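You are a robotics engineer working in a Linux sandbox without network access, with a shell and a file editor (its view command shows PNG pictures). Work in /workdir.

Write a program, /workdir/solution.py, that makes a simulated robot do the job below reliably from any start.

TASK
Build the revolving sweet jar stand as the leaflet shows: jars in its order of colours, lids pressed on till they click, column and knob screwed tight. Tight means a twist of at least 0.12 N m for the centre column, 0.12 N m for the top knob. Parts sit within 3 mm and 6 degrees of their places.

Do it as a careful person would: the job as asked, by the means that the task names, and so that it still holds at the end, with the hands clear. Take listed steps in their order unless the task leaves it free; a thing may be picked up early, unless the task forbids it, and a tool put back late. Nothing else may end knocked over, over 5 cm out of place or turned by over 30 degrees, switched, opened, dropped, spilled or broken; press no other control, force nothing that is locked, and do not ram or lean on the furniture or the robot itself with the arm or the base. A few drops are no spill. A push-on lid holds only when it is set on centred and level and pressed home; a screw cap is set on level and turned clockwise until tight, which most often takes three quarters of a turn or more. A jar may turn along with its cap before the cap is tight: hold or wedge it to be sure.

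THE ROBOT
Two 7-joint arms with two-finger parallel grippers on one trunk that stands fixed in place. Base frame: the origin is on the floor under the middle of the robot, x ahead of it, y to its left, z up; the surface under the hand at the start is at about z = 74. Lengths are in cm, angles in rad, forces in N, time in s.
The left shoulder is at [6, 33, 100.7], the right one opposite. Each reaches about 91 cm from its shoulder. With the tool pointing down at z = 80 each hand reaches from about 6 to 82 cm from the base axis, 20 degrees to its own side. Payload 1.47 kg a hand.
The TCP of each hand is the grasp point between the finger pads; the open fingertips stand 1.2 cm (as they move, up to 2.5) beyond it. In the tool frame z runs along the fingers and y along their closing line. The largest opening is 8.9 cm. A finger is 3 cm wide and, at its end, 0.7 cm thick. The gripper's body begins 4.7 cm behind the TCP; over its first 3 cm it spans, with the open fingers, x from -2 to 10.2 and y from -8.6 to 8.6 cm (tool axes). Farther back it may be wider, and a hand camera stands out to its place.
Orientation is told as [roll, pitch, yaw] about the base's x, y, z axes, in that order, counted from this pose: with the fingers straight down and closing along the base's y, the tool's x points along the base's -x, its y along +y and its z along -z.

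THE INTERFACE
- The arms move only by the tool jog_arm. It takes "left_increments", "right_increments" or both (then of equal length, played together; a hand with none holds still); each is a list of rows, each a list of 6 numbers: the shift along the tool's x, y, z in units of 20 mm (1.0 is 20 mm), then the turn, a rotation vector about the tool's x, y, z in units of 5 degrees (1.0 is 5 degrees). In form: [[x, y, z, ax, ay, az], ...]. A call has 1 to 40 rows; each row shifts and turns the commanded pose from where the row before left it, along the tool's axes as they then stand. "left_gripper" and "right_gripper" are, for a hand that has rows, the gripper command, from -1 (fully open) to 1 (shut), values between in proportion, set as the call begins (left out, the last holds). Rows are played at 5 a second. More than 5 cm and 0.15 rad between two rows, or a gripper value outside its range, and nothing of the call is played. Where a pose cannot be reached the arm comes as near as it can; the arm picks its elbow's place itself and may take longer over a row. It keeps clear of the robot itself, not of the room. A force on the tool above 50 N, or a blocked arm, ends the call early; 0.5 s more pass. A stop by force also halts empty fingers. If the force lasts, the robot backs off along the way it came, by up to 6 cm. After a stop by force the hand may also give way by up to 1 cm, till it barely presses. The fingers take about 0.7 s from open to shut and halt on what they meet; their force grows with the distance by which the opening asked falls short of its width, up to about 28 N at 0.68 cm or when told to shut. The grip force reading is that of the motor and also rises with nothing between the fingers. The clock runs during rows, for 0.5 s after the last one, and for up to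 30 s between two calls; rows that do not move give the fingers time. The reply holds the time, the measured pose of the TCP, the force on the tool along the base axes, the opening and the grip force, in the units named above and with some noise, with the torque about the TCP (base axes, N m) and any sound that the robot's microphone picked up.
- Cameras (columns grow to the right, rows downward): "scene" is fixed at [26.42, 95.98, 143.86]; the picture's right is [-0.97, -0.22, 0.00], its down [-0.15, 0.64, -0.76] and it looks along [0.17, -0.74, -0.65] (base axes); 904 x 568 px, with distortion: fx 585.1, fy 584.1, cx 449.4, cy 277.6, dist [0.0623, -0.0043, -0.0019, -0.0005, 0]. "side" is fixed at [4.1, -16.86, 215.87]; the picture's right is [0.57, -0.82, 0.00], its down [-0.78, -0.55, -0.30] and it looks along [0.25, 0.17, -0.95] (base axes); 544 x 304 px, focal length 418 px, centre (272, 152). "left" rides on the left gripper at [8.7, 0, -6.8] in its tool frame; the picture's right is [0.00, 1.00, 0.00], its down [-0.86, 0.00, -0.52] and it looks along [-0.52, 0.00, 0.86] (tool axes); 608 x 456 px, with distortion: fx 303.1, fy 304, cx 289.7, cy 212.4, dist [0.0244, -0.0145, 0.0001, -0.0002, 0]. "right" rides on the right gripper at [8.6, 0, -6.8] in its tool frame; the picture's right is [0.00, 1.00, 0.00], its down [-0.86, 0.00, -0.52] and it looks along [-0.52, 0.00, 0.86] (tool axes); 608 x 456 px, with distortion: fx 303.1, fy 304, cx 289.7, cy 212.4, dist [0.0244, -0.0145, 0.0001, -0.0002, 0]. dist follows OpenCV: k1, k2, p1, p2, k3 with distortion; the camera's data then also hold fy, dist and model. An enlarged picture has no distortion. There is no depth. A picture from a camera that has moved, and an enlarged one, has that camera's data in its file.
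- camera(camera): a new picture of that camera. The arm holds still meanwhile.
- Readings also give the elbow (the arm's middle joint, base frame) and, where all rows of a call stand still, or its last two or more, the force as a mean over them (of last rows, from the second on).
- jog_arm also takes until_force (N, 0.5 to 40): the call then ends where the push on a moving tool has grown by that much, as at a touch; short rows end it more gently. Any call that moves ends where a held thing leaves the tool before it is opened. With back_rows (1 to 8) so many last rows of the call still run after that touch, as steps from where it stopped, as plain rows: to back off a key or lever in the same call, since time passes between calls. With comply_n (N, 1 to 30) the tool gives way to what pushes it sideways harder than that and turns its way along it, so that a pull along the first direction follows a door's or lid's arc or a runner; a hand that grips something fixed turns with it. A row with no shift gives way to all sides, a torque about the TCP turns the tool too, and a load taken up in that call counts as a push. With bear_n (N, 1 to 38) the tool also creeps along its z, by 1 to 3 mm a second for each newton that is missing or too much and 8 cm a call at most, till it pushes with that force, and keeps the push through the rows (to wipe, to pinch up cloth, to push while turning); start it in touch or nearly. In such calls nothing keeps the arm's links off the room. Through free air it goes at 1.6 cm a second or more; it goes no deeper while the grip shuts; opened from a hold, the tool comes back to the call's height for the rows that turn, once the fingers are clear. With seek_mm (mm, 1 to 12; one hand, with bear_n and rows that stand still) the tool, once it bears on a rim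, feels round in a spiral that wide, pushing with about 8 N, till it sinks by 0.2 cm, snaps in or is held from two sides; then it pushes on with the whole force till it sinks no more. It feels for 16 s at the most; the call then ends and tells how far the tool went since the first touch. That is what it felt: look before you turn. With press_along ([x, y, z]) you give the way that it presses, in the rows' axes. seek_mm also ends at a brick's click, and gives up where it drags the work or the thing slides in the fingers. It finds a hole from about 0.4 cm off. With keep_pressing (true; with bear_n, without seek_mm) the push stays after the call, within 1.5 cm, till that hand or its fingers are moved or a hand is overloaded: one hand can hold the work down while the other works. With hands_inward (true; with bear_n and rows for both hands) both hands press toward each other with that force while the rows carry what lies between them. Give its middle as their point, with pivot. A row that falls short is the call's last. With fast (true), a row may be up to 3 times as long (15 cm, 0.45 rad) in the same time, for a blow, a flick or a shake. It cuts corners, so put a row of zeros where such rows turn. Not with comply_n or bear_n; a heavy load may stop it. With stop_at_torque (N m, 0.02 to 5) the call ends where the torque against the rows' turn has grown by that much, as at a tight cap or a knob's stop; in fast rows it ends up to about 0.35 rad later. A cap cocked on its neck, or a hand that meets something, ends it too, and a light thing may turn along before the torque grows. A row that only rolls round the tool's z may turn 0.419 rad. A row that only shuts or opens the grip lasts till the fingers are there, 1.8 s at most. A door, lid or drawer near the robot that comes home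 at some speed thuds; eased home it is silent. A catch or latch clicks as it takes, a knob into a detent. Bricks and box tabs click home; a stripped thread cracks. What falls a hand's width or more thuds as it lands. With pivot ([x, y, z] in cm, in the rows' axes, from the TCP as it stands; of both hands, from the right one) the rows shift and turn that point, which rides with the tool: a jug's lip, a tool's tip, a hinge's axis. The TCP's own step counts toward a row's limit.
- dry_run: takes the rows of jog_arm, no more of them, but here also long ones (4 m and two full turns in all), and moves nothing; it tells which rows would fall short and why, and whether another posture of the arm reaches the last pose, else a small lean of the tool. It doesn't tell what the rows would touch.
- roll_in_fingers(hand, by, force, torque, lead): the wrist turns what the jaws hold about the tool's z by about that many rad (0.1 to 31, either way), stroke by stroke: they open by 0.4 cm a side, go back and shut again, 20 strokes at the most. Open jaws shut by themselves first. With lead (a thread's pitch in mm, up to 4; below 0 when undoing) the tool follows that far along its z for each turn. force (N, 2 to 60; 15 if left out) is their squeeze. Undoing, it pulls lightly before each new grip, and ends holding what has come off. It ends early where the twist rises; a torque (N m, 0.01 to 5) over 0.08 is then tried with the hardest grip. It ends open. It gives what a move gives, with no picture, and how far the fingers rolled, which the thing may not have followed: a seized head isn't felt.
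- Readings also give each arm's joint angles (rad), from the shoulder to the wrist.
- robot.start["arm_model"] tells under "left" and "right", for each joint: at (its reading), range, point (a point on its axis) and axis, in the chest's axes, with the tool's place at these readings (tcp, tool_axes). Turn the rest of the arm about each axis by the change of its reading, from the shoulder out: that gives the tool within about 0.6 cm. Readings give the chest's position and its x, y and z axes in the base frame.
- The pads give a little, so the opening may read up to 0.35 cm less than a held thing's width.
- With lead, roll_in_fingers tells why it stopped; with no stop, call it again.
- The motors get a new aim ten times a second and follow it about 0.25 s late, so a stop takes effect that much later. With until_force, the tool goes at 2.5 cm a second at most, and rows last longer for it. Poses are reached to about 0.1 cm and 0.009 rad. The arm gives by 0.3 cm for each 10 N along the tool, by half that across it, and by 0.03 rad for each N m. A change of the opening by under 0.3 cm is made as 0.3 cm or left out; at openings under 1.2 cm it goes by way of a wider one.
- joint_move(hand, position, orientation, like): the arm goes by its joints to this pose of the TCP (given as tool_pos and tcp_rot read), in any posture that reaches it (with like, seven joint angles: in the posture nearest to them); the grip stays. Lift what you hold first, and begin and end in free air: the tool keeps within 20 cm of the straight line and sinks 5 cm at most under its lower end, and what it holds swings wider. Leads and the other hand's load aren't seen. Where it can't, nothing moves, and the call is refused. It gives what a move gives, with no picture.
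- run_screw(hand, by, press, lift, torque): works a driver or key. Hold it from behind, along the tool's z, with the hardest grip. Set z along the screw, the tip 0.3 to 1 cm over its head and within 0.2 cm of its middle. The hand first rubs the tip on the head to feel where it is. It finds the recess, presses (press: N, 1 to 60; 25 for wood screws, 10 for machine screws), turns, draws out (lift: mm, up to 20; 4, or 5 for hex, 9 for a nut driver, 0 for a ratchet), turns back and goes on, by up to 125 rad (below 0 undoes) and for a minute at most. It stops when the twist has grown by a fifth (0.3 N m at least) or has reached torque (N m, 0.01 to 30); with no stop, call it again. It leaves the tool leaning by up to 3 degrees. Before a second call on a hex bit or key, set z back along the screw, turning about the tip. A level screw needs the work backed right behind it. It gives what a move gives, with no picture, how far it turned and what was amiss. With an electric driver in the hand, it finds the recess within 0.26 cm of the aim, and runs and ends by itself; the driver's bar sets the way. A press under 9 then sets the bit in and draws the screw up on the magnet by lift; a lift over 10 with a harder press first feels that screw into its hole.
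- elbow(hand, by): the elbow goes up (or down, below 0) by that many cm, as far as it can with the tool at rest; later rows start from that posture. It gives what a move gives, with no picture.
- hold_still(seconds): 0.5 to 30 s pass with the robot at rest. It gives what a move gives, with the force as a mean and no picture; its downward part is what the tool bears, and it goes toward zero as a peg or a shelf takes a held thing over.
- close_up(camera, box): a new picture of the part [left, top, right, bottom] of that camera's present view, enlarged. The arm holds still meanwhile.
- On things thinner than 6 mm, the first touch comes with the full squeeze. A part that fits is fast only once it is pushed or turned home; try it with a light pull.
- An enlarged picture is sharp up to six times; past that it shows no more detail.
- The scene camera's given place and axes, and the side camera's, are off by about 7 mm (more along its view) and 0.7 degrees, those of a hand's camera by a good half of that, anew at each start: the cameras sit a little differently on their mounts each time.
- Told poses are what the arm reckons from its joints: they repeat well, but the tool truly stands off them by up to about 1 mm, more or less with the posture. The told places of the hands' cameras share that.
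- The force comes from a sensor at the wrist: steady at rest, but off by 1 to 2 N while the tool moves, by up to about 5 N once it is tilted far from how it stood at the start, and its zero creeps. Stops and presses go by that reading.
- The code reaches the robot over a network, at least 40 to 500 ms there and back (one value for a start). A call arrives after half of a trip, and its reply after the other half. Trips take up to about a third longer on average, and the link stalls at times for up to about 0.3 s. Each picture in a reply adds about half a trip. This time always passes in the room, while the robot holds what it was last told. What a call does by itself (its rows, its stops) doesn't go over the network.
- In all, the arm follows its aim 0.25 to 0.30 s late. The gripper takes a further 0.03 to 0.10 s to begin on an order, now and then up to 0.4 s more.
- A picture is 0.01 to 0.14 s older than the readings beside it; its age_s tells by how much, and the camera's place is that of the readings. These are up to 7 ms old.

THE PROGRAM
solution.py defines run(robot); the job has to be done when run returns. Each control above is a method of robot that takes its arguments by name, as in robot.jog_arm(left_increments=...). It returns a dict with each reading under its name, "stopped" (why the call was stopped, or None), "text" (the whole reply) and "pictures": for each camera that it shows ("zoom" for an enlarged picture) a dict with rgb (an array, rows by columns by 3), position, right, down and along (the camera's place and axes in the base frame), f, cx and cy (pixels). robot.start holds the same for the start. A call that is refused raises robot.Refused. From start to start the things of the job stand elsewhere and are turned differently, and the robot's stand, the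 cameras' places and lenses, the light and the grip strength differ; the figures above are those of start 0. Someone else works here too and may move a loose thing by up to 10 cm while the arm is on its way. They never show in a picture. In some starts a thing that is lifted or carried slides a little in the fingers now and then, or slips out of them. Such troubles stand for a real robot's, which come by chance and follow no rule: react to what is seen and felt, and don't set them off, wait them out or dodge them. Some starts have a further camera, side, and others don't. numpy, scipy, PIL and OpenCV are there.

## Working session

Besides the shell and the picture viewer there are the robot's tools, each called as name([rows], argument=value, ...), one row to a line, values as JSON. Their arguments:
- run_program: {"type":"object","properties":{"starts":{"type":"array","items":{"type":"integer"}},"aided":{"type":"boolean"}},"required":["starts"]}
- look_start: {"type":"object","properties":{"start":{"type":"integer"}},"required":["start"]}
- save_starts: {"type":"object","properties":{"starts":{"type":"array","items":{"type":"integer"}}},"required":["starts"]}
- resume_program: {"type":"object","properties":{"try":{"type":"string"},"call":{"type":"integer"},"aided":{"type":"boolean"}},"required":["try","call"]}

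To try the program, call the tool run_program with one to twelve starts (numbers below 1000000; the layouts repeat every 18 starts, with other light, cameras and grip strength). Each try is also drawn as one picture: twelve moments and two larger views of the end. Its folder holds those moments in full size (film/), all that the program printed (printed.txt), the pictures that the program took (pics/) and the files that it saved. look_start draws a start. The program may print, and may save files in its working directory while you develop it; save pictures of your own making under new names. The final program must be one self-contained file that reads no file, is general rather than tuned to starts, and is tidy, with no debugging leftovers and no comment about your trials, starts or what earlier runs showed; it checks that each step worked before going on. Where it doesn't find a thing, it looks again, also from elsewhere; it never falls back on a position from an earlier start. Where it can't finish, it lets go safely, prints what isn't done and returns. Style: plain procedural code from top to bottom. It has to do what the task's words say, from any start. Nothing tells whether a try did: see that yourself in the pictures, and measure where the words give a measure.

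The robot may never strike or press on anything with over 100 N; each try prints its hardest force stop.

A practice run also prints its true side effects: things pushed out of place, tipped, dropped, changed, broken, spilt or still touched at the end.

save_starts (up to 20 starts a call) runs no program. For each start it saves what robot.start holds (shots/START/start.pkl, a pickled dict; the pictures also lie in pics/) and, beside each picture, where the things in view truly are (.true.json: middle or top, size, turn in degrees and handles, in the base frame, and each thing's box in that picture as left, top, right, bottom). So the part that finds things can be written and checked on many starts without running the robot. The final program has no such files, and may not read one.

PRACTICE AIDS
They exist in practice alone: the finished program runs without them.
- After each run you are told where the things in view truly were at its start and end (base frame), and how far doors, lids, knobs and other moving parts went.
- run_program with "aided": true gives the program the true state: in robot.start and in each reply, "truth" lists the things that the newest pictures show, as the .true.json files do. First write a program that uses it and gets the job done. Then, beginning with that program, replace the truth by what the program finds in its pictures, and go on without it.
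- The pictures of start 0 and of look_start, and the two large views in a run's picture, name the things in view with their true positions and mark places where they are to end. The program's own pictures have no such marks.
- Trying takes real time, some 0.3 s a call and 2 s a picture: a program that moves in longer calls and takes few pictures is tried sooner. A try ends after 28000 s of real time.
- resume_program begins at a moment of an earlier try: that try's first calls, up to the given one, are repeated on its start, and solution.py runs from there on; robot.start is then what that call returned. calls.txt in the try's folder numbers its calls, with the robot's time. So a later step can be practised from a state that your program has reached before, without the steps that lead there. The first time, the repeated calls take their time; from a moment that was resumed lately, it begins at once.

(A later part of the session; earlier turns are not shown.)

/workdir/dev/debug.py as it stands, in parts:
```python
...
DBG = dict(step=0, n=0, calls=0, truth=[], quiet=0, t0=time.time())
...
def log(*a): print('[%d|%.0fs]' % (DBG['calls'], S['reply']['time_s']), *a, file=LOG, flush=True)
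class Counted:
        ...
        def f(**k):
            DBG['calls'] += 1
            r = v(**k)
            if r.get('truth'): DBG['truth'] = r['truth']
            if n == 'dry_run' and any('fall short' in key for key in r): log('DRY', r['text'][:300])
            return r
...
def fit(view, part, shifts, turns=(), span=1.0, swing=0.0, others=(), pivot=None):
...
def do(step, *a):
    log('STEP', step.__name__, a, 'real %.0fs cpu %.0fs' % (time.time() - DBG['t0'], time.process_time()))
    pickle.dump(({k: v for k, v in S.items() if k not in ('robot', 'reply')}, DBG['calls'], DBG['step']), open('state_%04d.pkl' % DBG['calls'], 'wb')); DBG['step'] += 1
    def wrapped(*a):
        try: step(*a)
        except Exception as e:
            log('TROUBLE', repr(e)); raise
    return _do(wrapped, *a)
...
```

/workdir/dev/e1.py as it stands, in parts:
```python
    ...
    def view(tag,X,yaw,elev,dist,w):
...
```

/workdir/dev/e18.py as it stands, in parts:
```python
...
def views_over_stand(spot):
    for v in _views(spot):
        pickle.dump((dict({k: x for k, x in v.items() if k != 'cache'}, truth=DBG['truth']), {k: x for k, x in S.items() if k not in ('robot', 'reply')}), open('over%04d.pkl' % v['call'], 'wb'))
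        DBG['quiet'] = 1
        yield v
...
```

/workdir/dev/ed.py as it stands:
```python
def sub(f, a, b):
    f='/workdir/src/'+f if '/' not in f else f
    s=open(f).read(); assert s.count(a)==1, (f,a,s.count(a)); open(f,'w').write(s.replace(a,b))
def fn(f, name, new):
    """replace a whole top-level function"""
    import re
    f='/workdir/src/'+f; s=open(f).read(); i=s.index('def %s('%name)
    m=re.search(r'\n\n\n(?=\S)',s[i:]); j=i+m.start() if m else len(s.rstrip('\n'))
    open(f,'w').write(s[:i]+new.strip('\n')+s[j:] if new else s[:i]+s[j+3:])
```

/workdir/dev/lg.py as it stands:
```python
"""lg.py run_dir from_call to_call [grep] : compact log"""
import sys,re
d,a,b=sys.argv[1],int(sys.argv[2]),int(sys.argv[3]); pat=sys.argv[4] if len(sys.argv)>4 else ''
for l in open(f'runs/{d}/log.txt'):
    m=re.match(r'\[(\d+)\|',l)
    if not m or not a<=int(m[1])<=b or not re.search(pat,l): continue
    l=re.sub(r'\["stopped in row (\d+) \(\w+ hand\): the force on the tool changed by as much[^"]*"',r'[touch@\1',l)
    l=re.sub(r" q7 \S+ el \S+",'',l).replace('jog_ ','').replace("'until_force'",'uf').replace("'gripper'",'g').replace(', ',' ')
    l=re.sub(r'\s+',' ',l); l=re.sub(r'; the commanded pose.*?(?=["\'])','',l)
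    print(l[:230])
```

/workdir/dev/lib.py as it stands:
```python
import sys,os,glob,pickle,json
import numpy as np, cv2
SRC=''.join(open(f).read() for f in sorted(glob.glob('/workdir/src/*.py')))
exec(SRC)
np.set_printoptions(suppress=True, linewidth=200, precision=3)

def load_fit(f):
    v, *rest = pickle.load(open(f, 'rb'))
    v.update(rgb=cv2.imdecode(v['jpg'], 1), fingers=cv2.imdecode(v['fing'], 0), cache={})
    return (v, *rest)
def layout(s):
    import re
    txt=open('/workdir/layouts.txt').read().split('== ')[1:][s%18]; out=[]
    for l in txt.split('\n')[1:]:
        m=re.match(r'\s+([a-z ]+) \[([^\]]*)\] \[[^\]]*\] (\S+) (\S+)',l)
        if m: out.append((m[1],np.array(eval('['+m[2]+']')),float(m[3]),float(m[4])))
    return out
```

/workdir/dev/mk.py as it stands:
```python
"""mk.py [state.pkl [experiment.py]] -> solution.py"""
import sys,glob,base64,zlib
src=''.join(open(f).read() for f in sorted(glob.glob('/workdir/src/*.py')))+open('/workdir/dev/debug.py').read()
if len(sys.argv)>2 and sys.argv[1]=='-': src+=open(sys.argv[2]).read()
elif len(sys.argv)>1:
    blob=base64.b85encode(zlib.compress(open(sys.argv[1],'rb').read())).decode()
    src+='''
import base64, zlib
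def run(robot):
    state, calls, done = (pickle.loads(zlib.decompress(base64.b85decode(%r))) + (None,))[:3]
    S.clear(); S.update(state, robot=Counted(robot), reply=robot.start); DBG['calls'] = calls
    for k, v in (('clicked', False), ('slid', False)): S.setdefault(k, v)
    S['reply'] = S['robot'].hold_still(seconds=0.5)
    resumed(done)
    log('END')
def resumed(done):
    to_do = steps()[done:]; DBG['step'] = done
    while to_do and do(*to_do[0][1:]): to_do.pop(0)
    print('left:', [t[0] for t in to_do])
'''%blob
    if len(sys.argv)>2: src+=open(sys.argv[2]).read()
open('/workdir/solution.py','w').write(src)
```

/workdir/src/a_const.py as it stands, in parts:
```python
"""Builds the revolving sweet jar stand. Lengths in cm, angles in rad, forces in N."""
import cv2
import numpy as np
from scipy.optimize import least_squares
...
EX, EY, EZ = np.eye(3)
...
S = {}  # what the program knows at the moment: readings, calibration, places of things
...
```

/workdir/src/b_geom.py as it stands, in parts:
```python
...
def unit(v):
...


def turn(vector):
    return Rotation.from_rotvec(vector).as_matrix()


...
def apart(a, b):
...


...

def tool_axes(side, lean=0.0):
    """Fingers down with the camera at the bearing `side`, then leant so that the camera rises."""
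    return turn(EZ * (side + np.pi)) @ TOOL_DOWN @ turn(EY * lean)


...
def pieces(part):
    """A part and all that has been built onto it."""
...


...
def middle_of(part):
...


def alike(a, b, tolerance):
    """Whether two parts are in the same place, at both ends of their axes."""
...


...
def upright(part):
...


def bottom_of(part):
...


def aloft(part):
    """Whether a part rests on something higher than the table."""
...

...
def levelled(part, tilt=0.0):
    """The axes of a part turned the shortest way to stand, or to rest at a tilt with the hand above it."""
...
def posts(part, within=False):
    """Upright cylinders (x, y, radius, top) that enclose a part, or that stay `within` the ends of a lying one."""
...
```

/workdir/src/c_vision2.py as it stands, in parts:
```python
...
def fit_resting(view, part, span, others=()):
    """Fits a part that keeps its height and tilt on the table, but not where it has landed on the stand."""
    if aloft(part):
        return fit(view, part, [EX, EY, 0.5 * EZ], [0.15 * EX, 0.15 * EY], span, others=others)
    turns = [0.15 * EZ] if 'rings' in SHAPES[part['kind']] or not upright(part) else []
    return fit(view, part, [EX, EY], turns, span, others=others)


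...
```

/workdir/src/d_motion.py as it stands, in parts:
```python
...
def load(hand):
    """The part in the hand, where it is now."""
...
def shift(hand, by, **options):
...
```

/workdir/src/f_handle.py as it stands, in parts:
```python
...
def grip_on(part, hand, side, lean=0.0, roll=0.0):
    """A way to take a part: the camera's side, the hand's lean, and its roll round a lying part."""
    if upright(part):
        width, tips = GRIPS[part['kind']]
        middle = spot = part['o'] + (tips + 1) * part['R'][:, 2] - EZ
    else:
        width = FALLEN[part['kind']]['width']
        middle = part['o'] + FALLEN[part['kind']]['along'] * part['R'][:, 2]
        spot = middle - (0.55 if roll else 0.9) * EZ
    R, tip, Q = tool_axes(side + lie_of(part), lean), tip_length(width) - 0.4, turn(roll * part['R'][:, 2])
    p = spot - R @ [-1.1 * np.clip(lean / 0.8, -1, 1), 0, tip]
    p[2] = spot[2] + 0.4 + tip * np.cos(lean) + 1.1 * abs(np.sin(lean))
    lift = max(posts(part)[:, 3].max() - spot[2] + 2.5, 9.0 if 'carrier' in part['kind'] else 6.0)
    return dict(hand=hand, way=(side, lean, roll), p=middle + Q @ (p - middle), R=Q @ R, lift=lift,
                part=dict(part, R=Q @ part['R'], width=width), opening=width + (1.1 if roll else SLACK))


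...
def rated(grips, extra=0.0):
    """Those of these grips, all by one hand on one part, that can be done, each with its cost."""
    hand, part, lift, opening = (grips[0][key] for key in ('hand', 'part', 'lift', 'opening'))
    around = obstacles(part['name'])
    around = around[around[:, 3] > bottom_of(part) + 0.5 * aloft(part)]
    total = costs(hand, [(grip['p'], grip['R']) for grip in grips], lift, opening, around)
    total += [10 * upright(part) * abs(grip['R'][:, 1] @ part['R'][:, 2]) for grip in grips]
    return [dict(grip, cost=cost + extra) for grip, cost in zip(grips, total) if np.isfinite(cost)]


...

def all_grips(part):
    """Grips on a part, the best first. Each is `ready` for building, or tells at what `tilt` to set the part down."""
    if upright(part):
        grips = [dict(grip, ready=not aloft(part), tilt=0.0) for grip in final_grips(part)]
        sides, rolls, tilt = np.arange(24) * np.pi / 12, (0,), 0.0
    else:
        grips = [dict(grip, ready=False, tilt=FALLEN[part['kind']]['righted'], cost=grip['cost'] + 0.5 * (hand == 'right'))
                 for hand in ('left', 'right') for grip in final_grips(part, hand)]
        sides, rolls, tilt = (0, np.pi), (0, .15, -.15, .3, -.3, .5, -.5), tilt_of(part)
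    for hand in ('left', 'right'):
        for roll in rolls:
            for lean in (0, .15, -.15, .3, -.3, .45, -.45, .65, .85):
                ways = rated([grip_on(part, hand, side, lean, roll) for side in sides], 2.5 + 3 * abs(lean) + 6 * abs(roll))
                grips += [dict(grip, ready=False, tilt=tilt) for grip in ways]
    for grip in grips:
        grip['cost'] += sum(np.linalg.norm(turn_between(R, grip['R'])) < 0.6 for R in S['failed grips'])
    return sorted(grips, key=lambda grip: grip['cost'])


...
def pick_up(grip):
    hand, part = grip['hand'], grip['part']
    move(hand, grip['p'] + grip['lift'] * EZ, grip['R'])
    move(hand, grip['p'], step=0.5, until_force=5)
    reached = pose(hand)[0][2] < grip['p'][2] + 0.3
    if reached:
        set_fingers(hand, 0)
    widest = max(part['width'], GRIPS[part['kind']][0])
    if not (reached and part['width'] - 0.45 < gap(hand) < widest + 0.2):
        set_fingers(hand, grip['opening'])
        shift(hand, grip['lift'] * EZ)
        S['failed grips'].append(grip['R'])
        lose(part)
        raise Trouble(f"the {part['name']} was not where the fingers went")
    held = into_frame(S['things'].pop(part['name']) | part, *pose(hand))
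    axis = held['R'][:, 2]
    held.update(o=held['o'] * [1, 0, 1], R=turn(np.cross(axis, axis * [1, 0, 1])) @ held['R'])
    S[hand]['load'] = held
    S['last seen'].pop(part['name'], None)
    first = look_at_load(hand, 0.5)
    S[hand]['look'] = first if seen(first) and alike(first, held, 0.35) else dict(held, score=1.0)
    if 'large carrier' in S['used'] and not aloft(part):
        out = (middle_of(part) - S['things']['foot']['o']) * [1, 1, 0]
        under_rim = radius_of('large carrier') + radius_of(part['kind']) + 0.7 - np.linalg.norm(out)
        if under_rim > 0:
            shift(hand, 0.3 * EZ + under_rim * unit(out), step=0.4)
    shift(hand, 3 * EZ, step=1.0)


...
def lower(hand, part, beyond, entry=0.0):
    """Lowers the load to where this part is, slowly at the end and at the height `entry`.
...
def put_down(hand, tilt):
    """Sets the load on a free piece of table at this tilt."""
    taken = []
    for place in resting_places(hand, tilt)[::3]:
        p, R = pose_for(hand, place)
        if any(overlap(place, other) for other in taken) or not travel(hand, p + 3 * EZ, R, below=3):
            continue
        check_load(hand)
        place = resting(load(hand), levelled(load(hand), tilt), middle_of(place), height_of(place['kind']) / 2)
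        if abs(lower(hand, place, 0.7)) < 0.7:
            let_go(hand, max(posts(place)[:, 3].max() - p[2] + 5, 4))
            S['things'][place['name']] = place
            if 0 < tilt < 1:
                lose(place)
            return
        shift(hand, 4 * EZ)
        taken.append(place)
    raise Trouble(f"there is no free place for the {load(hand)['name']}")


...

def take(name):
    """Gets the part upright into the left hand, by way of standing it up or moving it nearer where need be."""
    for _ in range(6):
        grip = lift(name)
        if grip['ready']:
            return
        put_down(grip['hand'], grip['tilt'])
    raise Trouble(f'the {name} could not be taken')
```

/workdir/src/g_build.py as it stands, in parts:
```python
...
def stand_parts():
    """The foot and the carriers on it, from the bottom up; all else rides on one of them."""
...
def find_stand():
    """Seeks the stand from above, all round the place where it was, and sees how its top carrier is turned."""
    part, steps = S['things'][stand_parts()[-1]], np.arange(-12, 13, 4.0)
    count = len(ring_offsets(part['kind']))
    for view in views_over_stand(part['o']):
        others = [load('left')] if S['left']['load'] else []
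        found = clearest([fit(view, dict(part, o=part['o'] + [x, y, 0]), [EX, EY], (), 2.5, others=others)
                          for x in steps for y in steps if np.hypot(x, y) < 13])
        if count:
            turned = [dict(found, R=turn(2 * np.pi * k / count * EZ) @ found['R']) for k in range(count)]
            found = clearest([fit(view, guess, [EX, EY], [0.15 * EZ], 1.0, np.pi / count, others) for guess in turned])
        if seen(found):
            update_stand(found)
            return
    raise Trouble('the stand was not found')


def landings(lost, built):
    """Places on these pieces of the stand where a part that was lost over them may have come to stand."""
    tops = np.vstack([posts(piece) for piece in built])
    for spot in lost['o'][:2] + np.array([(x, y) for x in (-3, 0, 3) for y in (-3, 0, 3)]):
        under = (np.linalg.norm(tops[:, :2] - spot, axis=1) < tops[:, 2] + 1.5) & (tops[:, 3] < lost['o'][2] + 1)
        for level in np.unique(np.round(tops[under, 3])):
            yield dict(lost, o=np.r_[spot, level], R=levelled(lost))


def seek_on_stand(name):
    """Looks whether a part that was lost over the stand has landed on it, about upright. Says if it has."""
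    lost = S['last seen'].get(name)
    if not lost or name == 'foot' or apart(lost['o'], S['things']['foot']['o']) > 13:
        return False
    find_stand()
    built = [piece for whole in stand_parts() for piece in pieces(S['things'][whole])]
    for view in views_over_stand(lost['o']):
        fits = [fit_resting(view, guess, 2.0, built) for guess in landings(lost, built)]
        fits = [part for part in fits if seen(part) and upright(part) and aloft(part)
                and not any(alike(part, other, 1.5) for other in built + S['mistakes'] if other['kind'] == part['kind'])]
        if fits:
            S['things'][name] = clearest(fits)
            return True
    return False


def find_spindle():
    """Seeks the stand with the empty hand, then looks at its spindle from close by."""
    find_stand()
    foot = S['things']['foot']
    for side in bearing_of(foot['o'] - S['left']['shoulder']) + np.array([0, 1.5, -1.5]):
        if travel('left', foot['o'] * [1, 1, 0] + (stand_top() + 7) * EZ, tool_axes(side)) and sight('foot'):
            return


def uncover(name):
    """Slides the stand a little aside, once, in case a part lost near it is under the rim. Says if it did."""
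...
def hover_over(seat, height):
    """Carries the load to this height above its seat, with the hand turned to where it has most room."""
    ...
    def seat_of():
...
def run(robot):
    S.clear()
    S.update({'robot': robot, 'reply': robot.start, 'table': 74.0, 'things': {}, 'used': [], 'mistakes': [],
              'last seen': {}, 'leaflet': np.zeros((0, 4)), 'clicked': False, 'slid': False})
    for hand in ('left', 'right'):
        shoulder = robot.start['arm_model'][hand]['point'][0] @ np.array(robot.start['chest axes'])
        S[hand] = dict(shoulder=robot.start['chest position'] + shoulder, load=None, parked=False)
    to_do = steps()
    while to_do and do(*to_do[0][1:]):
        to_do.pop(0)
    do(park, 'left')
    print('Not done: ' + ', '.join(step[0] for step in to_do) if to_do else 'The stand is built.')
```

```bash
cd /workdir; for s in 0 1 2 3 4 6 7 8 9; do echo == $s; grep "DROP\|LANDED\|ONSTAND" runs/030_start$s/log.txt | sed 's/|[0-9]*s\]/]/; s/  */ /g; s/sweet jar//; s/ yaw.*//' | awk '/ONSTAND/{c++; if(c>2) next} /DROP/{c=0} {print}' | cut -c1-190; done
```

```text
== 0
[39] DROP bearing 1 at [-0.07 0.08 10.57] seat [0. 0. 2.4]
[42] LANDED [('thrust be', [0.1, -0.1, 2.9], 0)]
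[58] ONSTAND bearing 1 True [0.1 0.14 2.92] [0.05 0.11 0.99] score 0.98 hits 63 ERR [0. 0.26 0.49] tilt 0
[83] ONSTAND bearing 1 True [0.13 0.09 3.04] [0.04 0.09 0.99] score 0.95 hits 62 ERR [0.02 0.21 0.61] tilt 0
[193] DROP large carrier at [-0.03 -0.06 10.13] seat [0. 0. 3.4]
[196] LANDED [('large jar', [0.1, -0.1, 4.9], 0)]
[242] ONSTAND large carrier True [-11.21 -4.67 3.15] [-0.02 -0.03 1. ] score 0.66 hits 404 ERR [-0.13 -0.01 -0.27] tilt 0
== 1
[114] DROP red jar at [ 3.66 4.89 16.35] seat [3.81 4.89 3.7 ]
[117] LANDED [('red sweet', [4.0, 4.9, 6.8], 3)]
[135] ONSTAND red jar True [4.12 5.81 5.04] [0. 0.06 1. ] score 0.75 hits 183 ERR [0.24 1.03 1.36] tilt 3
[178] DROP yellow jar at [-4.04 -8.24 10.4 ] seat [-3.77 -4.94 3.7 ]
[181] LANDED [('red sweet', [-5.0, 3.9, 6.8], 2), ('yellow sw', [-5.4, -12.2, 2.7], 90)]
[235] DROP green jar at [ 4.9 -3.83 15.35] seat [ 4.92 -3.81 3.7 ]
[238] LANDED [('red sweet', [-4.5, 3.5, 7.0], 0), ('yellow sw', [-3.6, -5.0, 7.0], 0), ('green swe', [5.0, -4.0, 7.0], 0)]
[254] ONSTAND green jar True [ 5.28 -2.8 6.95] [0.11 0.23 0.97] score 0.78 hits 192 ERR [0.68 1.79 2.98] tilt 0
[280] ONSTAND green jar True [ 4.72 -3.44 7.11] [0.11 0.24 0.97] score 0.76 hits 188 ERR [0.91 1.81 3.14] tilt 1
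[441] DROP purple jar at [ 4.7 -3.94 11.79] seat [ 4.83 -3.92 3.7 ]
[444] LANDED [('red sweet', [-4.7, 3.8, 7.1], 3), ('yellow sw', [-3.7, -4.8, 6.8], 3), ('green swe', [-3.9, -5.0, 12.9], 3), ('purple sw', [4.8, -4.1, 7.0], 3)]
[460] ONSTAND purple jar True [ 5.41 -2.47 4.26] [-0.16 -0.25 0.96] score 0.80 hits 172 ERR [0.28 0.99 0.25] tilt 3
[485] ONSTAND purple jar True [ 5.3 -2.6 4.18] [-0.15 -0.27 0.95] score 0.80 hits 157 ERR [0.29 0.96 0.16] tilt 3
== 2
[139] DROP yellow jar at [-5.08 -2.26 21.07] seat [-4.59 4.13 3.7 ]
[142] LANDED [('red sweet', [4.1, 4.4, 6.9], 0), ('yellow sw', [-6.9, -0.5, 7.4], 14)]
[158] ONSTAND yellow jar True [-6.93 -1.06 4.11] [0.03 0.19 0.98] score 0.62 hits 155 ERR [ 0.1 0.06 -0.21] tilt 14
[181] ONSTAND yellow jar True [-6.9 -1.06 4.13] [0.04 0.19 0.98] score 0.62 hits 160 ERR [ 0.16 0.14 -0.19] tilt 14
[246] DROP green jar at [-3.89 -2.43 22.41] seat [-4.25 -4.53 3.7 ]
[249] LANDED [('red sweet', [4.0, 4.4, 7.0], 3), ('yellow sw', [-4.6, 4.3, 6.7], 3), ('green swe', [-6.7, -3.0, 7.6], 3)]
[265] ONSTAND green jar True [-6.96 -3.61 4.31] [0.09 0.24 0.97] score 0.61 hits 157 ERR [ 0.06 0.24 -0.26] tilt 3
[307] DROP purple jar at [ 4.6 -4.41 6.97] seat [ 4.44 -4.34 3.7 ]
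[310] LANDED [('red sweet', [4.2, 4.4, 6.9], 0), ('yellow sw', [-4.3, 4.3, 6.9], 0), ('green swe', [-4.2, -4.3, 6.9], 0), ('purple sw', [4.5, -4.2, 6.9], 0)]
[326] ONSTAND purple jar True [ 4.52 -4.62 3.87] [0.02 0.19 0.98] score 0.70 hits 174 ERR [0.13 0.28 0.06] tilt 0
[368] DROP lid 1 at [-2.83 5.35 19.49] seat [4.2 4.37 9.25]
[371] LANDED []
[408] DROP lid 2 at [-4.4 4.27 16.55] seat [-4.4 4.19 9.24]
[411] LANDED []
[427] ONSTAND lid 2 True [-3.88 0.54 14.28] [ 0.25 -0.32 0.91] score 0.55 hits 64 ERR?
[445] ONSTAND lid 2 True [-4.15 -1.16 11.47] [0.15 0.28 0.95] score 0.55 hits 68 ERR?
== 3
[162] DROP green jar at [-0.25 7.23 21.02] seat [-5.23 -3.38 3.7 ]
[165] LANDED [('red sweet', [4.9, 3.8, 6.7], 3), ('yellow sw', [-3.7, 4.8, 6.7], 3)]
[217] DROP purple jar at [ 3.85 -4.85 7.08] seat [ 3.87 -4.83 3.7 ]
[220] LANDED [('red sweet', [4.8, 3.9, 6.9], 0), ('yellow sw', [-3.8, 4.8, 6.9], 0), ('green swe', [-4.8, -3.9, 6.9], 0), ('purple sw', [3.8, -4.8, 6.9], 0)]
[236] ONSTAND purple jar True [ 4.36 -3.85 5.63] [-0.04 0.03 1. ] score 0.68 hits 164 ERR [0.55 1.29 1.81] tilt 0
[359] DROP lid 3 at [-6.65 -3.02 17.48] seat [ 3.78 -4.64 9.36]
[362] LANDED []
== 4
[172] DROP purple jar at [ 4.16 -4.51 16.4 ] seat [ 4.17 -4.57 3.7 ]
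[175] LANDED [('red sweet', [4.7, 4.1, 6.8], 0), ('yellow sw', [-4.0, 4.6, 6.8], 0), ('green swe', [-4.6, -4.1, 6.8], 0), ('purple sw', [4.0, -4.5, 6.8], 0)]
[191] ONSTAND purple jar True [ 4.37 -3.77 5.23] [0.01 0.03 1. ] score 0.77 hits 185 ERR [0.45 1.01 1.53] tilt 0
[206] ONSTAND purple jar True [ 5.3 -2.94 7.81] [-0.08 0.11 0.99] score 0.64 hits 154 ERR [1.13 2.08 4.09] tilt 0
== 6
[307] DROP lid 3 at [-4.69 -3.92 16.57] seat [-4.66 -3.84 9.28]
[310] LANDED [('jar lid', [-3.7, 4.9, 10.5], 0)]
[326] ONSTAND lid 3 True [-4.91 -3.78 9.52] [-0.15 0.07 0.99] score 0.87 hits 107 ERR?
[373] DROP lid 7 at [ 3.84 -4.79 16.51] seat [ 3.78 -4.83 9.15]
[376] LANDED [('jar lid', [-4.0, 4.7, 10.5], 0)]
[392] ONSTAND lid 7 True [ 4.83 -3.3 10.68] [0.13 0.17 0.98] score 0.68 hits 83 ERR?
[426] ONSTAND lid 7 True [ 4.61 -3.81 9.83] [-0.23 -0.33 0.92] score 0.58 hits 71 ERR?
== 7
[307] DROP bearing 2 at [ 4.99 4.26 20.58] seat [ 0. 0. 14.]
[310] LANDED [('thrust be', [10.3, 12.5, 0.4], 0), ('thrust be', [0.0, -0.0, 2.8], 0)]
[341] DROP small carrier at [ 0.95 -3.46 22.55] seat [ 0. 0. 15.]
[344] LANDED [('small jar', [4.9, -13.8, 6.3], 39)]
[360] ONSTAND small carrier True [0.94 0.64 7.45] [-0.01 -0.01 1. ] score 0.42 hits 151 ERR?
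[375] ONSTAND small carrier True [-0.35 -0.06 6.82] [-0.22 -0.11 0.97] score 0.40 hits 101 ERR?
== 8
[389] DROP orange jar at [-2.89 4.34 18.65] seat [-2.96 4.37 15.3 ]
[392] LANDED [('red sweet', [4.7, 4.0, 6.9], 0), ('yellow sw', [-3.9, 4.8, 6.9], 0), ('green swe', [-4.8, -3.9, 6.9], 0), ('purple sw', [3.9, -4.7, 6.9], 0), ('orange sw', [-3.1, 4.5, 18.3],
[435] ONSTAND orange jar True [-3.73 5.88 6.92] [0.06 0.05 1. ] score 0.72 hits 97 ERR [0.41 1.35 3.16] tilt 0
[473] ONSTAND orange jar True [-4.82 -0.33 14.61] [0.1 0.42 0.9 ] score 0.64 hits 154 ERR?
== 9
[125] DROP column at [ 1.69 1.16 10.43] seat [0. 0. 6.95]
[128] LANDED [('centre co', [10.5, 8.9, 3.1], 117)]
[144] ONSTAND column True [-0.02 3.3 7.93] [-0.06 0.03 1. ] score 0.38 hits 92 ERR?
[162] ONSTAND column True [-0.04 0.49 0.76] [0.05 0.01 1. ] score 0.37 hits 56 ERR?
```

```bash
cd /workdir; for s in 1 3; do n=$(grep -m1 "TROUBLE.*stopped on" runs/030_start$s/log.txt | grep -o "^\[[0-9]*" | tr -d '['); python3 dev/lg.py 030_start$s $((n-9)) $((n)) | grep -v "fit f" | cut -c1-230; echo; done; grep -c . runs/030_start3/log.txt; ls runs/030_start*/over*.pkl | wc -l
```

```text
[502|991s] l 6 {g: -0.53} [56.01 33.98 84.84] [0.002 -0.004 -3.142] F [0.8 1.2 1.0] gap 6.8 
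[503|991s] GRIP purple jar left [0. 0. 0.] True 0.0 cost 0.71 
[504|992s] l 1 [55.17 33.96 84.88] [0.0 -0.003 3.142] F [0.6 1.4 0.7] gap 6.8 
[505|996s] l 13 {uf: 5} [54.95 33.94 78.75] [0.0 -0.005 3.142] F [0.8 1.4 0.9] gap 6.8 
[506|998s] l 1 {g: 1.0} [54.96 33.94 78.77] [0.0 -0.003 3.142] F [0.9 1.3 0.9] gap 5.12 
[508|1000s] l 3 [55.01 33.93 81.82] [0.0 -0.003 3.142] F [0.7 1.3 -0.6] gap 5.12 
[510|1006s] l 25 [36.72 16.74 92.17] [-0.014 0.006 1.396] F [-0.6 1.6 4.4] gap 5.12 ['stops so far: 1 the hardest at 56 N' 'stopped in row 25 (left hand): the force on the tool passed its limit at 56 N (the readings are from after
[511|1009s] l 3 {uf: 20} [36.74 16.78 98.05] [-0.019 0.005 1.396] F [1.0 1.2 -0.6] gap 5.12 ['stops so far: 1 the hardest at 56 N'] 
[511|1009s] TROUBLE Trouble('the left arm was stopped on its way') 

[270|657s] l 1 [62.02 49.99 84.94] [0.0 0.002 -2.098] F [-0.6 0.0 0.3] gap 6.8 
[271|661s] l 13 {uf: 5} [62.05 50.0 78.83] [0.0 0.0 -2.098] F [-0.7 -0.2 0.3] gap 6.8 
[272|663s] l 1 {g: 1.0} [62.07 50.0 78.87] [0.0 0.0 -2.098] F [-0.7 -0.3 0.4] gap 5.15 
[274|665s] l 3 [62.02 49.99 81.8] [-0.002 0.0 -2.098] F [-0.8 -0.5 -1.6] gap 5.15 
[276|674s] l 35 [43.37 13.15 87.67] [-0.023 0.0 1.218] F [-6.6 0.8 33.0] gap 5.12 
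[278|679s] l 18 [43.12 13.58 87.08] [0.011 0.0 -0.007] F [-1.3 -0.5 2.4] gap 5.12 ['stops so far: 1 the hardest at 50 N' 'stopped in row 18 (left hand): the force on the tool passed its limit at 50 N (the readings are from after t
[279|683s] l 3 {uf: 20} [43.11 13.63 93.0] [0.012 -0.002 -0.005] F [-0.8 -0.6 -1.4] gap 5.12 ['stops so far: 1 the hardest at 50 N'] 
[279|683s] TROUBLE Trouble('the left arm was stopped on its way') 

494
192
```

```bash
cd /workdir; python3 - <<'E'
exec(open('dev/ed.py').read())
sub('c_vision2.py','''    """Fits a part that keeps its height and tilt on the table, but not where it has landed on the stand."""
    if aloft(part):
        return fit(view, part, [EX, EY, 0.5 * EZ], [0.15 * EX, 0.15 * EY], span, others=others)
''','')
sub('f_handle.py',"middle = spot = part['o'] + (tips + 1) * part['R'][:, 2] - EZ","middle = spot = part['o'] + (tips + 0.2 * aloft(part)) * EZ")
sub('f_handle.py',"""    total += [10 * upright(part) * abs(grip['R'][:, 1] @ part['R'][:, 2]) for grip in grips]
""","")
sub('f_handle.py',"around[:, 3] > bottom_of(part) + 0.5 * aloft(part)]","around[:, 3] > bottom_of(part) + 0.9 * aloft(part)]")
sub('f_handle.py',"""        if abs(lower(hand, place, 0.7)) < 0.7:
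""","""        leeway = 0.7 + 0.5 * len(taken)
        if abs(lower(hand, place, leeway)) < leeway:
""")
sub('g_build.py',"""        if count:
            turned = [dict(found, R=turn(2 * np.pi * k / count * EZ) @ found['R']) for k in range(count)]
            found = clearest([fit(view, guess, [EX, EY], [0.15 * EZ], 1.0, np.pi / count, others) for guess in turned])
""","""        if count:
            found = fit(view, found, [EX, EY], [0.15 * EZ], 1.0, np.pi / count, others)
""")
sub('b_geom.py','''def tool_axes(''','''def crossing(rays):
    """The point nearest to these rays, each given by two points, and how far it is from the first."""
    across = [np.eye(3) - np.outer(unit(b - a), unit(b - a)) for a, b in rays]
    point = np.linalg.lstsq(sum(across), sum(M @ a for M, (a, _) in zip(across, rays)), rcond=None)[0]
    return point, float(np.linalg.norm(across[0] @ (point - rays[0][0])))


def tool_axes(''')
fn('g_build.py','landings','''def landings(view, lost, built):
    """The few best fits of a part standing on these pieces of the stand, below where it was lost."""
    tops, fits = np.vstack([posts(piece) for piece in built]), []
    for spot in lost['o'][:2] + np.array([(x, y) for x in (-3, 0, 3) for y in (-3, 0, 3)]):
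        under = (np.linalg.norm(tops[:, :2] - spot, axis=1) < tops[:, 2] + 1.5) & (tops[:, 3] < lost['o'][2] + 1)
        for level in np.unique(np.round(tops[under, 3])):
            fits.append(fit_resting(view, dict(lost, o=np.r_[spot, level], R=levelled(lost)), 2.0, built))
    return sorted(filter(seen, fits), key=lambda part: -part['hits'] * part['score'])[:12]
''')
fn('g_build.py','seek_on_stand','''def seek_on_stand(name):
    """Looks whether a part that was lost over the stand stands on it: several views have to agree. Says if it does."""
    lost = S['last seen'].get(name)
    if not lost or name == 'foot' or apart(lost['o'], S['things']['foot']['o']) > 13:
        return False
    if 'carrier' not in name:
        find_stand()
    built = [piece for whole in stand_parts() for piece in pieces(S['things'][whole])]
    tried = [part for part in built + S['mistakes'] if part['kind'] == lost['kind']]
    views, found = list(views_over_stand(lost['o'])), []
    sights = [(view['C'], part) for view in views for part in landings(view, lost, built)]
    for (eye_a, a), (eye_b, b) in combinations(sights, 2):
        point, miss = crossing([(eye_a, middle_of(a)), (eye_b, middle_of(b))])
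        guess = dict(a, o=a['o'] + point - middle_of(a))
        if apart(eye_a, eye_b) < 8 or miss > 0.3 or not aloft(guess) or any(alike(guess, part, 0.6) for part in tried):
            continue
        tried.append(guess)
        fits = [fit_resting(view, guess, 0.4, built) for view in views]
        agree = [(view, part) for view, part in zip(views, fits) if part['score'] > 0.5 and alike(part, guess, 0.4)]
        if len(agree) > 1:
            point, _ = crossing([(view['C'], middle_of(part)) for view, part in agree])
            found.append(dict(agree[0][1], o=point - (middle_of(guess) - guess['o']), hits=sum(part['hits'] for _, part in agree),
                              score=np.mean([part['score'] for _, part in agree])))
    if found:
        S['things'][name] = clearest(found)
    return bool(found)
''')
sub('a_const.py','import cv2\n','from itertools import combinations\n\nimport cv2\n')
E
cat > dev/t_over.py <<'E'
exec(open('dev/lib.py').read())
import re,time
def err(part,truth):
    key = {'large carrier': 'large', 'small carrier': 'small', 'jar': 'sweet jar'}.get(part['kind'], part['kind'])
    c=[t for t in truth if key in t['name']]
    t=min(c,key=lambda t:np.linalg.norm(t['centre']-middle_of(part))); return (middle_of(part)-t['centre']).round(2), t.get('tilt')
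def find_stand(): pass
_cl=clearest
def clearest(f):
    global CAND; CAND=sorted(f,key=lambda p:-p['hits']*p['score']); return _cl(f)
for s in sys.argv[1:]:
    d=f'runs/030_start{s}'; calls=sorted(int(f[-8:-4]) for f in glob.glob(d+'/over*.pkl'))
    pend=False
    for l in open(d+'/log.txt'):
        if 'DROP' in l or 'slipped' in l: pend=True
        m=re.match(r'\[(\d+)\|\d+s\] ONSTAND (.*?) (True|False)',l)
        if m and pend:
            pend=False; c=int(m[1]); name=m[2]
            later=[int(x) for x in re.findall(r'\[(\d+)\|\d+s\] (?:GRIP|STEP)',open(d+'/log.txt').read()) if int(x)>c]
            use=[k for k in calls if c-5<=k<(later[0] if later else 9999)][:4]
            L=[pickle.load(open(d+f'/over{k:04d}.pkl','rb')) for k in use]
            st=[x[1] for k,x in zip(use,L) if k<=c][-1]; S.clear(); S.update(st); S['things'].pop(name,0); S['mistakes']=[]
            V=[dict(x[0],cache={}) for x in L]
            views_over_stand=lambda spot:V
            t=time.time(); CAND=[]; r=seek_on_stand(name)
            print(s,c,name,len(V),'views %.0fcm'%max(apart(a['C'],b['C']) for a in V for b in V),r,'%.0fs'%(time.time()-t),*['| %s %.2f %.0f %s'%((p['o']-S['things']['foot']['o']).round(2),p['score'],p['hits'],err(p,V[-1]['truth'])) for p in CAND[:2]],flush=True)
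E
python3 dev/t_over.py 0 1 2 3 4 > v/o1.txt 2>&1 & python3 dev/t_over.py 5 6 7 8 9 > v/o2.txt 2>&1; wait; cat v/o1.txt v/o2.txt | cut -c1-220
```

```text
0 58 bearing 1 2 views 0cm False 1s
0 83 bearing 1 2 views 5cm False 1s
0 242 large carrier 2 views 27cm False 0s
1 135 red jar 2 views 6cm False 2s
1 254 green jar 2 views 7cm False 3s
1 460 purple jar 2 views 7cm False 3s
2 158 yellow jar 2 views 5cm False 2s
2 265 green jar 2 views 4cm False 3s
2 326 purple jar 2 views 7cm False 2s
2 427 lid 2 4 views 7cm False 4s
3 236 purple jar 2 views 7cm False 2s
4 191 purple jar 4 views 7cm False 6s
5 136 red jar 2 views 6cm False 2s
6 326 lid 3 2 views 6cm False 2s
6 392 lid 7 4 views 7cm False 3s
7 360 small carrier 4 views 4cm False 17s
8 435 orange jar 4 views 31cm False 8s
9 144 column 4 views 2cm False 5s
```

```bash
cd /workdir; python3 - <<'E'
s=open('dev/t_over.py').read()
s=s.replace("""            views_over_stand=lambda spot:V
""","""            ws=sorted(k for k in (int(f[-7:-4]) for f in glob.glob(d+'/w*.pkl')) if k<c)[-3:]
            T=V[-1]['truth']; V=[dict(pickle.load(open(d+f'/w{k:03d}.pkl','rb')),cache={}) for k in ws[:2]]+[v for k,v in zip(use,V) if k<=c][-1:]
            views_over_stand=lambda spot:V
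""").replace("V[-1]['truth'])) for","T)) for")
open('dev/t_over.py','w').write(s)
E
python3 dev/t_over.py 0 1 2 3 4 > v/o1.txt 2>&1 & python3 dev/t_over.py 5 6 7 8 9 > v/o2.txt 2>&1; wait; cat v/o1.txt v/o2.txt | sed 's/array//g; s/  */ /g' | cut -c1-220
```

```text
0 58 bearing 1 3 views 26cm True 1s | [ 0.04 -0.02 2.28] 0.96 184 (([-0.09, 0.05, -0.14]), 0) | [ 0.03 -0.02 2.25] 0.96 184 (([-0.09, 0.05, -0.17]), 0)
0 83 bearing 1 3 views 26cm True 1s | [-0.01 -0.02 2.26] 0.93 179 (([-0.13, 0.05, -0.16]), 0)
0 242 large carrier 3 views 26cm False 0s
1 135 red jar 3 views 26cm True 4s | [4.05 4.99 3.23] 0.57 256 (([ 0.16, 0.02, -0.44]), 3) | [3.97 4.35 1.73] 0.60 221 (([ 0.08, -0.63, -1.93]), 3)
1 254 green jar 3 views 26cm True 6s | [ 5.58 -2.19 7.66] 0.59 266 (([0.65, 1.68, 3.8 ]), 0) | [ 5.17 -3.12 -0.54] 0.61 164 (([ 0.23, 0.76, -4.4 ]), 0)
1 460 purple jar 3 views 26cm True 7s | [ 4.56 -4.08 3.34] 0.60 166 (([-0.09, 0.15, -0.53]), 3) | [ 4.2 -4.96 -4.49] 0.69 118 (([-0.45, -0.73, -8.36]), 3)
2 158 yellow jar 3 views 26cm True 4s | [-6.96 -0.45 3.34] 0.54 382 (([-0.02, 0.07, -0.92]), 14)
2 265 green jar 3 views 26cm True 5s | [-6.76 -3.08 4.12] 0.56 386 (([-0.03, 0.03, -0.34]), 3) | [-6.78 -3.19 3.77] 0.54 244 (([-0.05, -0.08, -0.69]), 3)
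2 326 purple jar 3 views 26cm True 5s | [ 4.58 -4.22 3.85] 0.63 284 (([0.14, 0.09, 0.09]), 0) | [ 4.82 -3.55 5.64] 0.58 270 (([0.37, 0.76, 1.88]), 0)
2 427 lid 2 3 views 26cm True 4s | [-4.48 3.31 7.74] 0.68 34 (([ 10.57, -10.59, 7.78]), 0)
3 236 purple jar 3 views 27cm True 4s | [ 3.42 -5.5 2.58] 0.73 167 (([-0.26, -0.46, -1.24]), 0)
4 191 purple jar 3 views 28cm True 7s | [ 4.13 -4.14 2.61] 0.68 263 (([ 0.17, 0.54, -1.08]), 0) | [ 3.74 -4.72 1.4 ] 0.77 229 (([-0.22, -0.04, -2.3 ]), 0)
5 136 red jar 3 views 28cm True 4s | [4.4 4.45 3.32] 0.59 409 (([ 0.02, -0.11, -0.27]), 3) | [4.47 4.4 3.13] 0.65 289 (([ 0.1 , -0.16, -0.46]), 3)
6 326 lid 3 3 views 26cm True 3s | [-5.18 -3.77 9.31] 0.67 248 (([-1.39, -8.56, 0.16]), 0) | [-5.06 -3.72 9.54] 0.62 152 (([-1.27, -8.51, 0.39]), 0)
6 392 lid 7 3 views 26cm True 3s | [ 4.62 -3.65 2.43] 0.75 47 (([ 8.61, -8.2 , -6.72]), 0)
7 360 small carrier 3 views 26cm False 14s
8 435 orange jar 3 views 26cm False 7s
9 144 column 3 views 27cm False 4s
```

```bash
cd /workdir; python3 - <<'E'
exec(open('dev/ed.py').read())
fn('b_geom.py','crossing','')
fn('g_build.py','landings','')
sub('a_const.py','from itertools import combinations\n\nimport cv2\n','import cv2\n')
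fn('g_build.py','seek_on_stand','''def seek_on_stand(name):
    """Looks whether a part that was lost over the stand has dropped to the level of its seat. Says if it has."""
    lost = S['last seen'].get(name)
    if not lost or not S['seat'] or apart(lost['o'], S['things']['foot']['o']) > 13:
        return False
    if 'carrier' not in name:
        find_stand()
    built = [piece for whole in stand_parts() for piece in pieces(S['things'][whole])]
    ruled_out = [part for part in built + S['mistakes'] if part['kind'] == lost['kind']]
    guesses = [dict(lost, o=np.r_[lost['o'][:2] + (x, y), S['seat']()[2]], R=levelled(lost))
               for x in (-3, 0, 3) for y in (-3, 0, 3)]
    earlier = []
    for view in views_over_stand(lost['o']):
        fits = [fit_resting(view, guess, 2.0, built) for guess in guesses]
        fits = [part for part in fits if part['score'] > 0.45 and not any(alike(part, r, 1.0) for r in ruled_out)]
        agreed = [dict(a, o=(a['o'] + b['o']) / 2) for a in fits for b in earlier if alike(a, b, 0.9)]
        if agreed:
            S['things'][name] = clearest(agreed)
            return True
        earlier += fits
    return False
''')
sub('g_build.py','''    take(name)
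    hover_over(seat_of(), entry + 2.5)
''','''    S['seat'] = seat_of
    if seated(take(name)):
        return
    hover_over(seat_of(), entry + 2.5)
''')
sub('g_build.py',"'clicked': False, 'slid': False}","'seat': None, 'clicked': False, 'slid': False}")
sub('f_handle.py','''def all_grips(part):''','''def seated(part):
    """Whether a part has dropped right onto the seat that it was being brought to. A jar might sit askew there."""
    return bool(S['seat']) and part['kind'] != 'jar' and np.linalg.norm(part['o'] - S['seat']()) < 0.6


def all_grips(part):''')
sub('f_handle.py',"ready=not aloft(part), tilt","ready=seated(part) or not aloft(part), tilt")
sub('f_handle.py',"""    shift(hand, 3 * EZ, step=1.0)
""","""    if not (grip['ready'] and seated(part)):
        shift(hand, 3 * EZ, step=1.0)
""")
sub('f_handle.py','''nearer where need be."""''','''nearer. Returns it as it was taken."""''')
sub('f_handle.py','''        if grip['ready']:
            return
''','''        if grip['ready']:
            return grip['part']
''')
sub('dev/debug.py',"if k not in ('robot', 'reply')}, DBG['calls']","if k not in ('robot', 'reply', 'seat')}, DBG['calls']")
sub('dev/e18.py',"if k not in ('robot', 'reply')}","if k not in ('robot', 'reply', 'seat')}")
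sub('dev/mk.py',"('slid', False))","('slid', False), ('seat', None))")
s=open('dev/t_over.py').read()
s=s.replace("        if 'DROP' in l or 'slipped' in l: pend=True\n","        if 'DROP' in l or 'slipped' in l: pend=True; lev=float(l.split()[-1].strip(']')) if 'DROP' in l and l.split()[-1]!=']' else float(l.split()[-2]) if 'DROP' in l else (3.7 if s=='5' else 2.4)\n")
s=s.replace("            views_over_stand=lambda","            S['seat']=lambda:np.array([0,0,S['table']+lev])\n            views_over_stand=lambda")
open('dev/t_over.py','w').write(s)
E
python3 dev/t_over.py 0 1 2 3 4 > v/o1.txt 2>&1 & python3 dev/t_over.py 5 6 7 8 9 > v/o2.txt 2>&1; wait; cat v/o1.txt v/o2.txt | sed 's/array//g; s/  */ /g; s/3 views 2.cm//' | cut -c1-110
```

```text
0 58 bearing 1  True 0s | [ 0.05 -0.03 2.4 ] 0.90 58 (([-0.08, 0.03, -0.02]), 0) | [ 0.05 -0.03 2.4 ] 0.90 58 
0 83 bearing 1  True 0s | [ 0. -0.06 2.4 ] 0.90 57 (([-0.13, 0.02, -0.02]), 0) | [ 0. -0.06 2.4 ] 0.90 57 (([-
0 242 large carrier  True 1s | [-11.26 -4.63 3.4 ] 0.77 468 (([-0.15, 0.07, -0.02]), 0) | [-11.26 -4.62 3.4 ] 
1 135 red jar  True 1s | [3.89 4.73 3.7 ] 0.62 136 (([-0.01, -0.25, 0.03]), 3) | [3.97 5.32 3.7 ] 0.60 136 (([
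1 254 green jar  True 2s | [ 5.46 -2.49 3.7 ] 0.59 135 (([ 0.53, 1.38, -0.17]), 0) | [ 5.52 -2.38 3.7 ] 0.59 1
1 460 purple jar  True 2s | [ 5.29 -2.65 3.7 ] 0.56 119 (([ 0.64, 1.58, -0.17]), 3) | [ 5.25 -2.68 3.7 ] 0.56 
2 158 yellow jar  True 1s | [-6.99 -0.66 3.7 ] 0.54 122 (([-0.04, -0.14, -0.56]), 14) | [-6.95 -0.53 3.7 ] 0.5
2 265 green jar  True 1s | [-6.81 -3.13 3.7 ] 0.65 147 (([-0.09, -0.02, -0.76]), 3) | [-6.81 -3.12 3.7 ] 0.65 
2 326 purple jar  True 1s | [ 4.32 -4.83 3.7 ] 0.59 133 (([-0.13, -0.51, -0.06]), 0) | [ 4.32 -4.82 3.7 ] 0.59
2 427 lid 2  False 1s
3 236 purple jar  True 2s | [ 4.22 -3.85 3.7 ] 0.57 134 (([ 0.54, 1.19, -0.12]), 0) | [ 4.33 -3.63 3.7 ] 0.57 
4 191 purple jar  True 2s | [ 4.5 -3.49 3.7 ] 0.55 129 (([0.55, 1.19, 0.01]), 0) | [ 4.51 -3.49 3.7 ] 0.55 129
5 136 red jar  True 1s | [4.33 4.54 3.7 ] 0.60 134 (([-0.05, -0.02, 0.11]), 3) | [4.39 4.68 3.7 ] 0.60 134 (([
6 326 lid 3  True 1s | [-5.22 -3.76 9.28] 0.67 82 (([-1.42, -8.55, 0.13]), 0) | [-5.22 -3.76 9.28] 0.67 82 (([
6 392 lid 7  True 1s | [ 4.74 -3.8 9.15] 0.51 63 (([ 8.74, -8.36, -0. ]), 0) | [ 4.74 -3.8 9.15] 0.51 63 (([ 8
7 360 small carrier  False 2s
8 435 orange jar  False 2s
9 144 column  False 1s
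```

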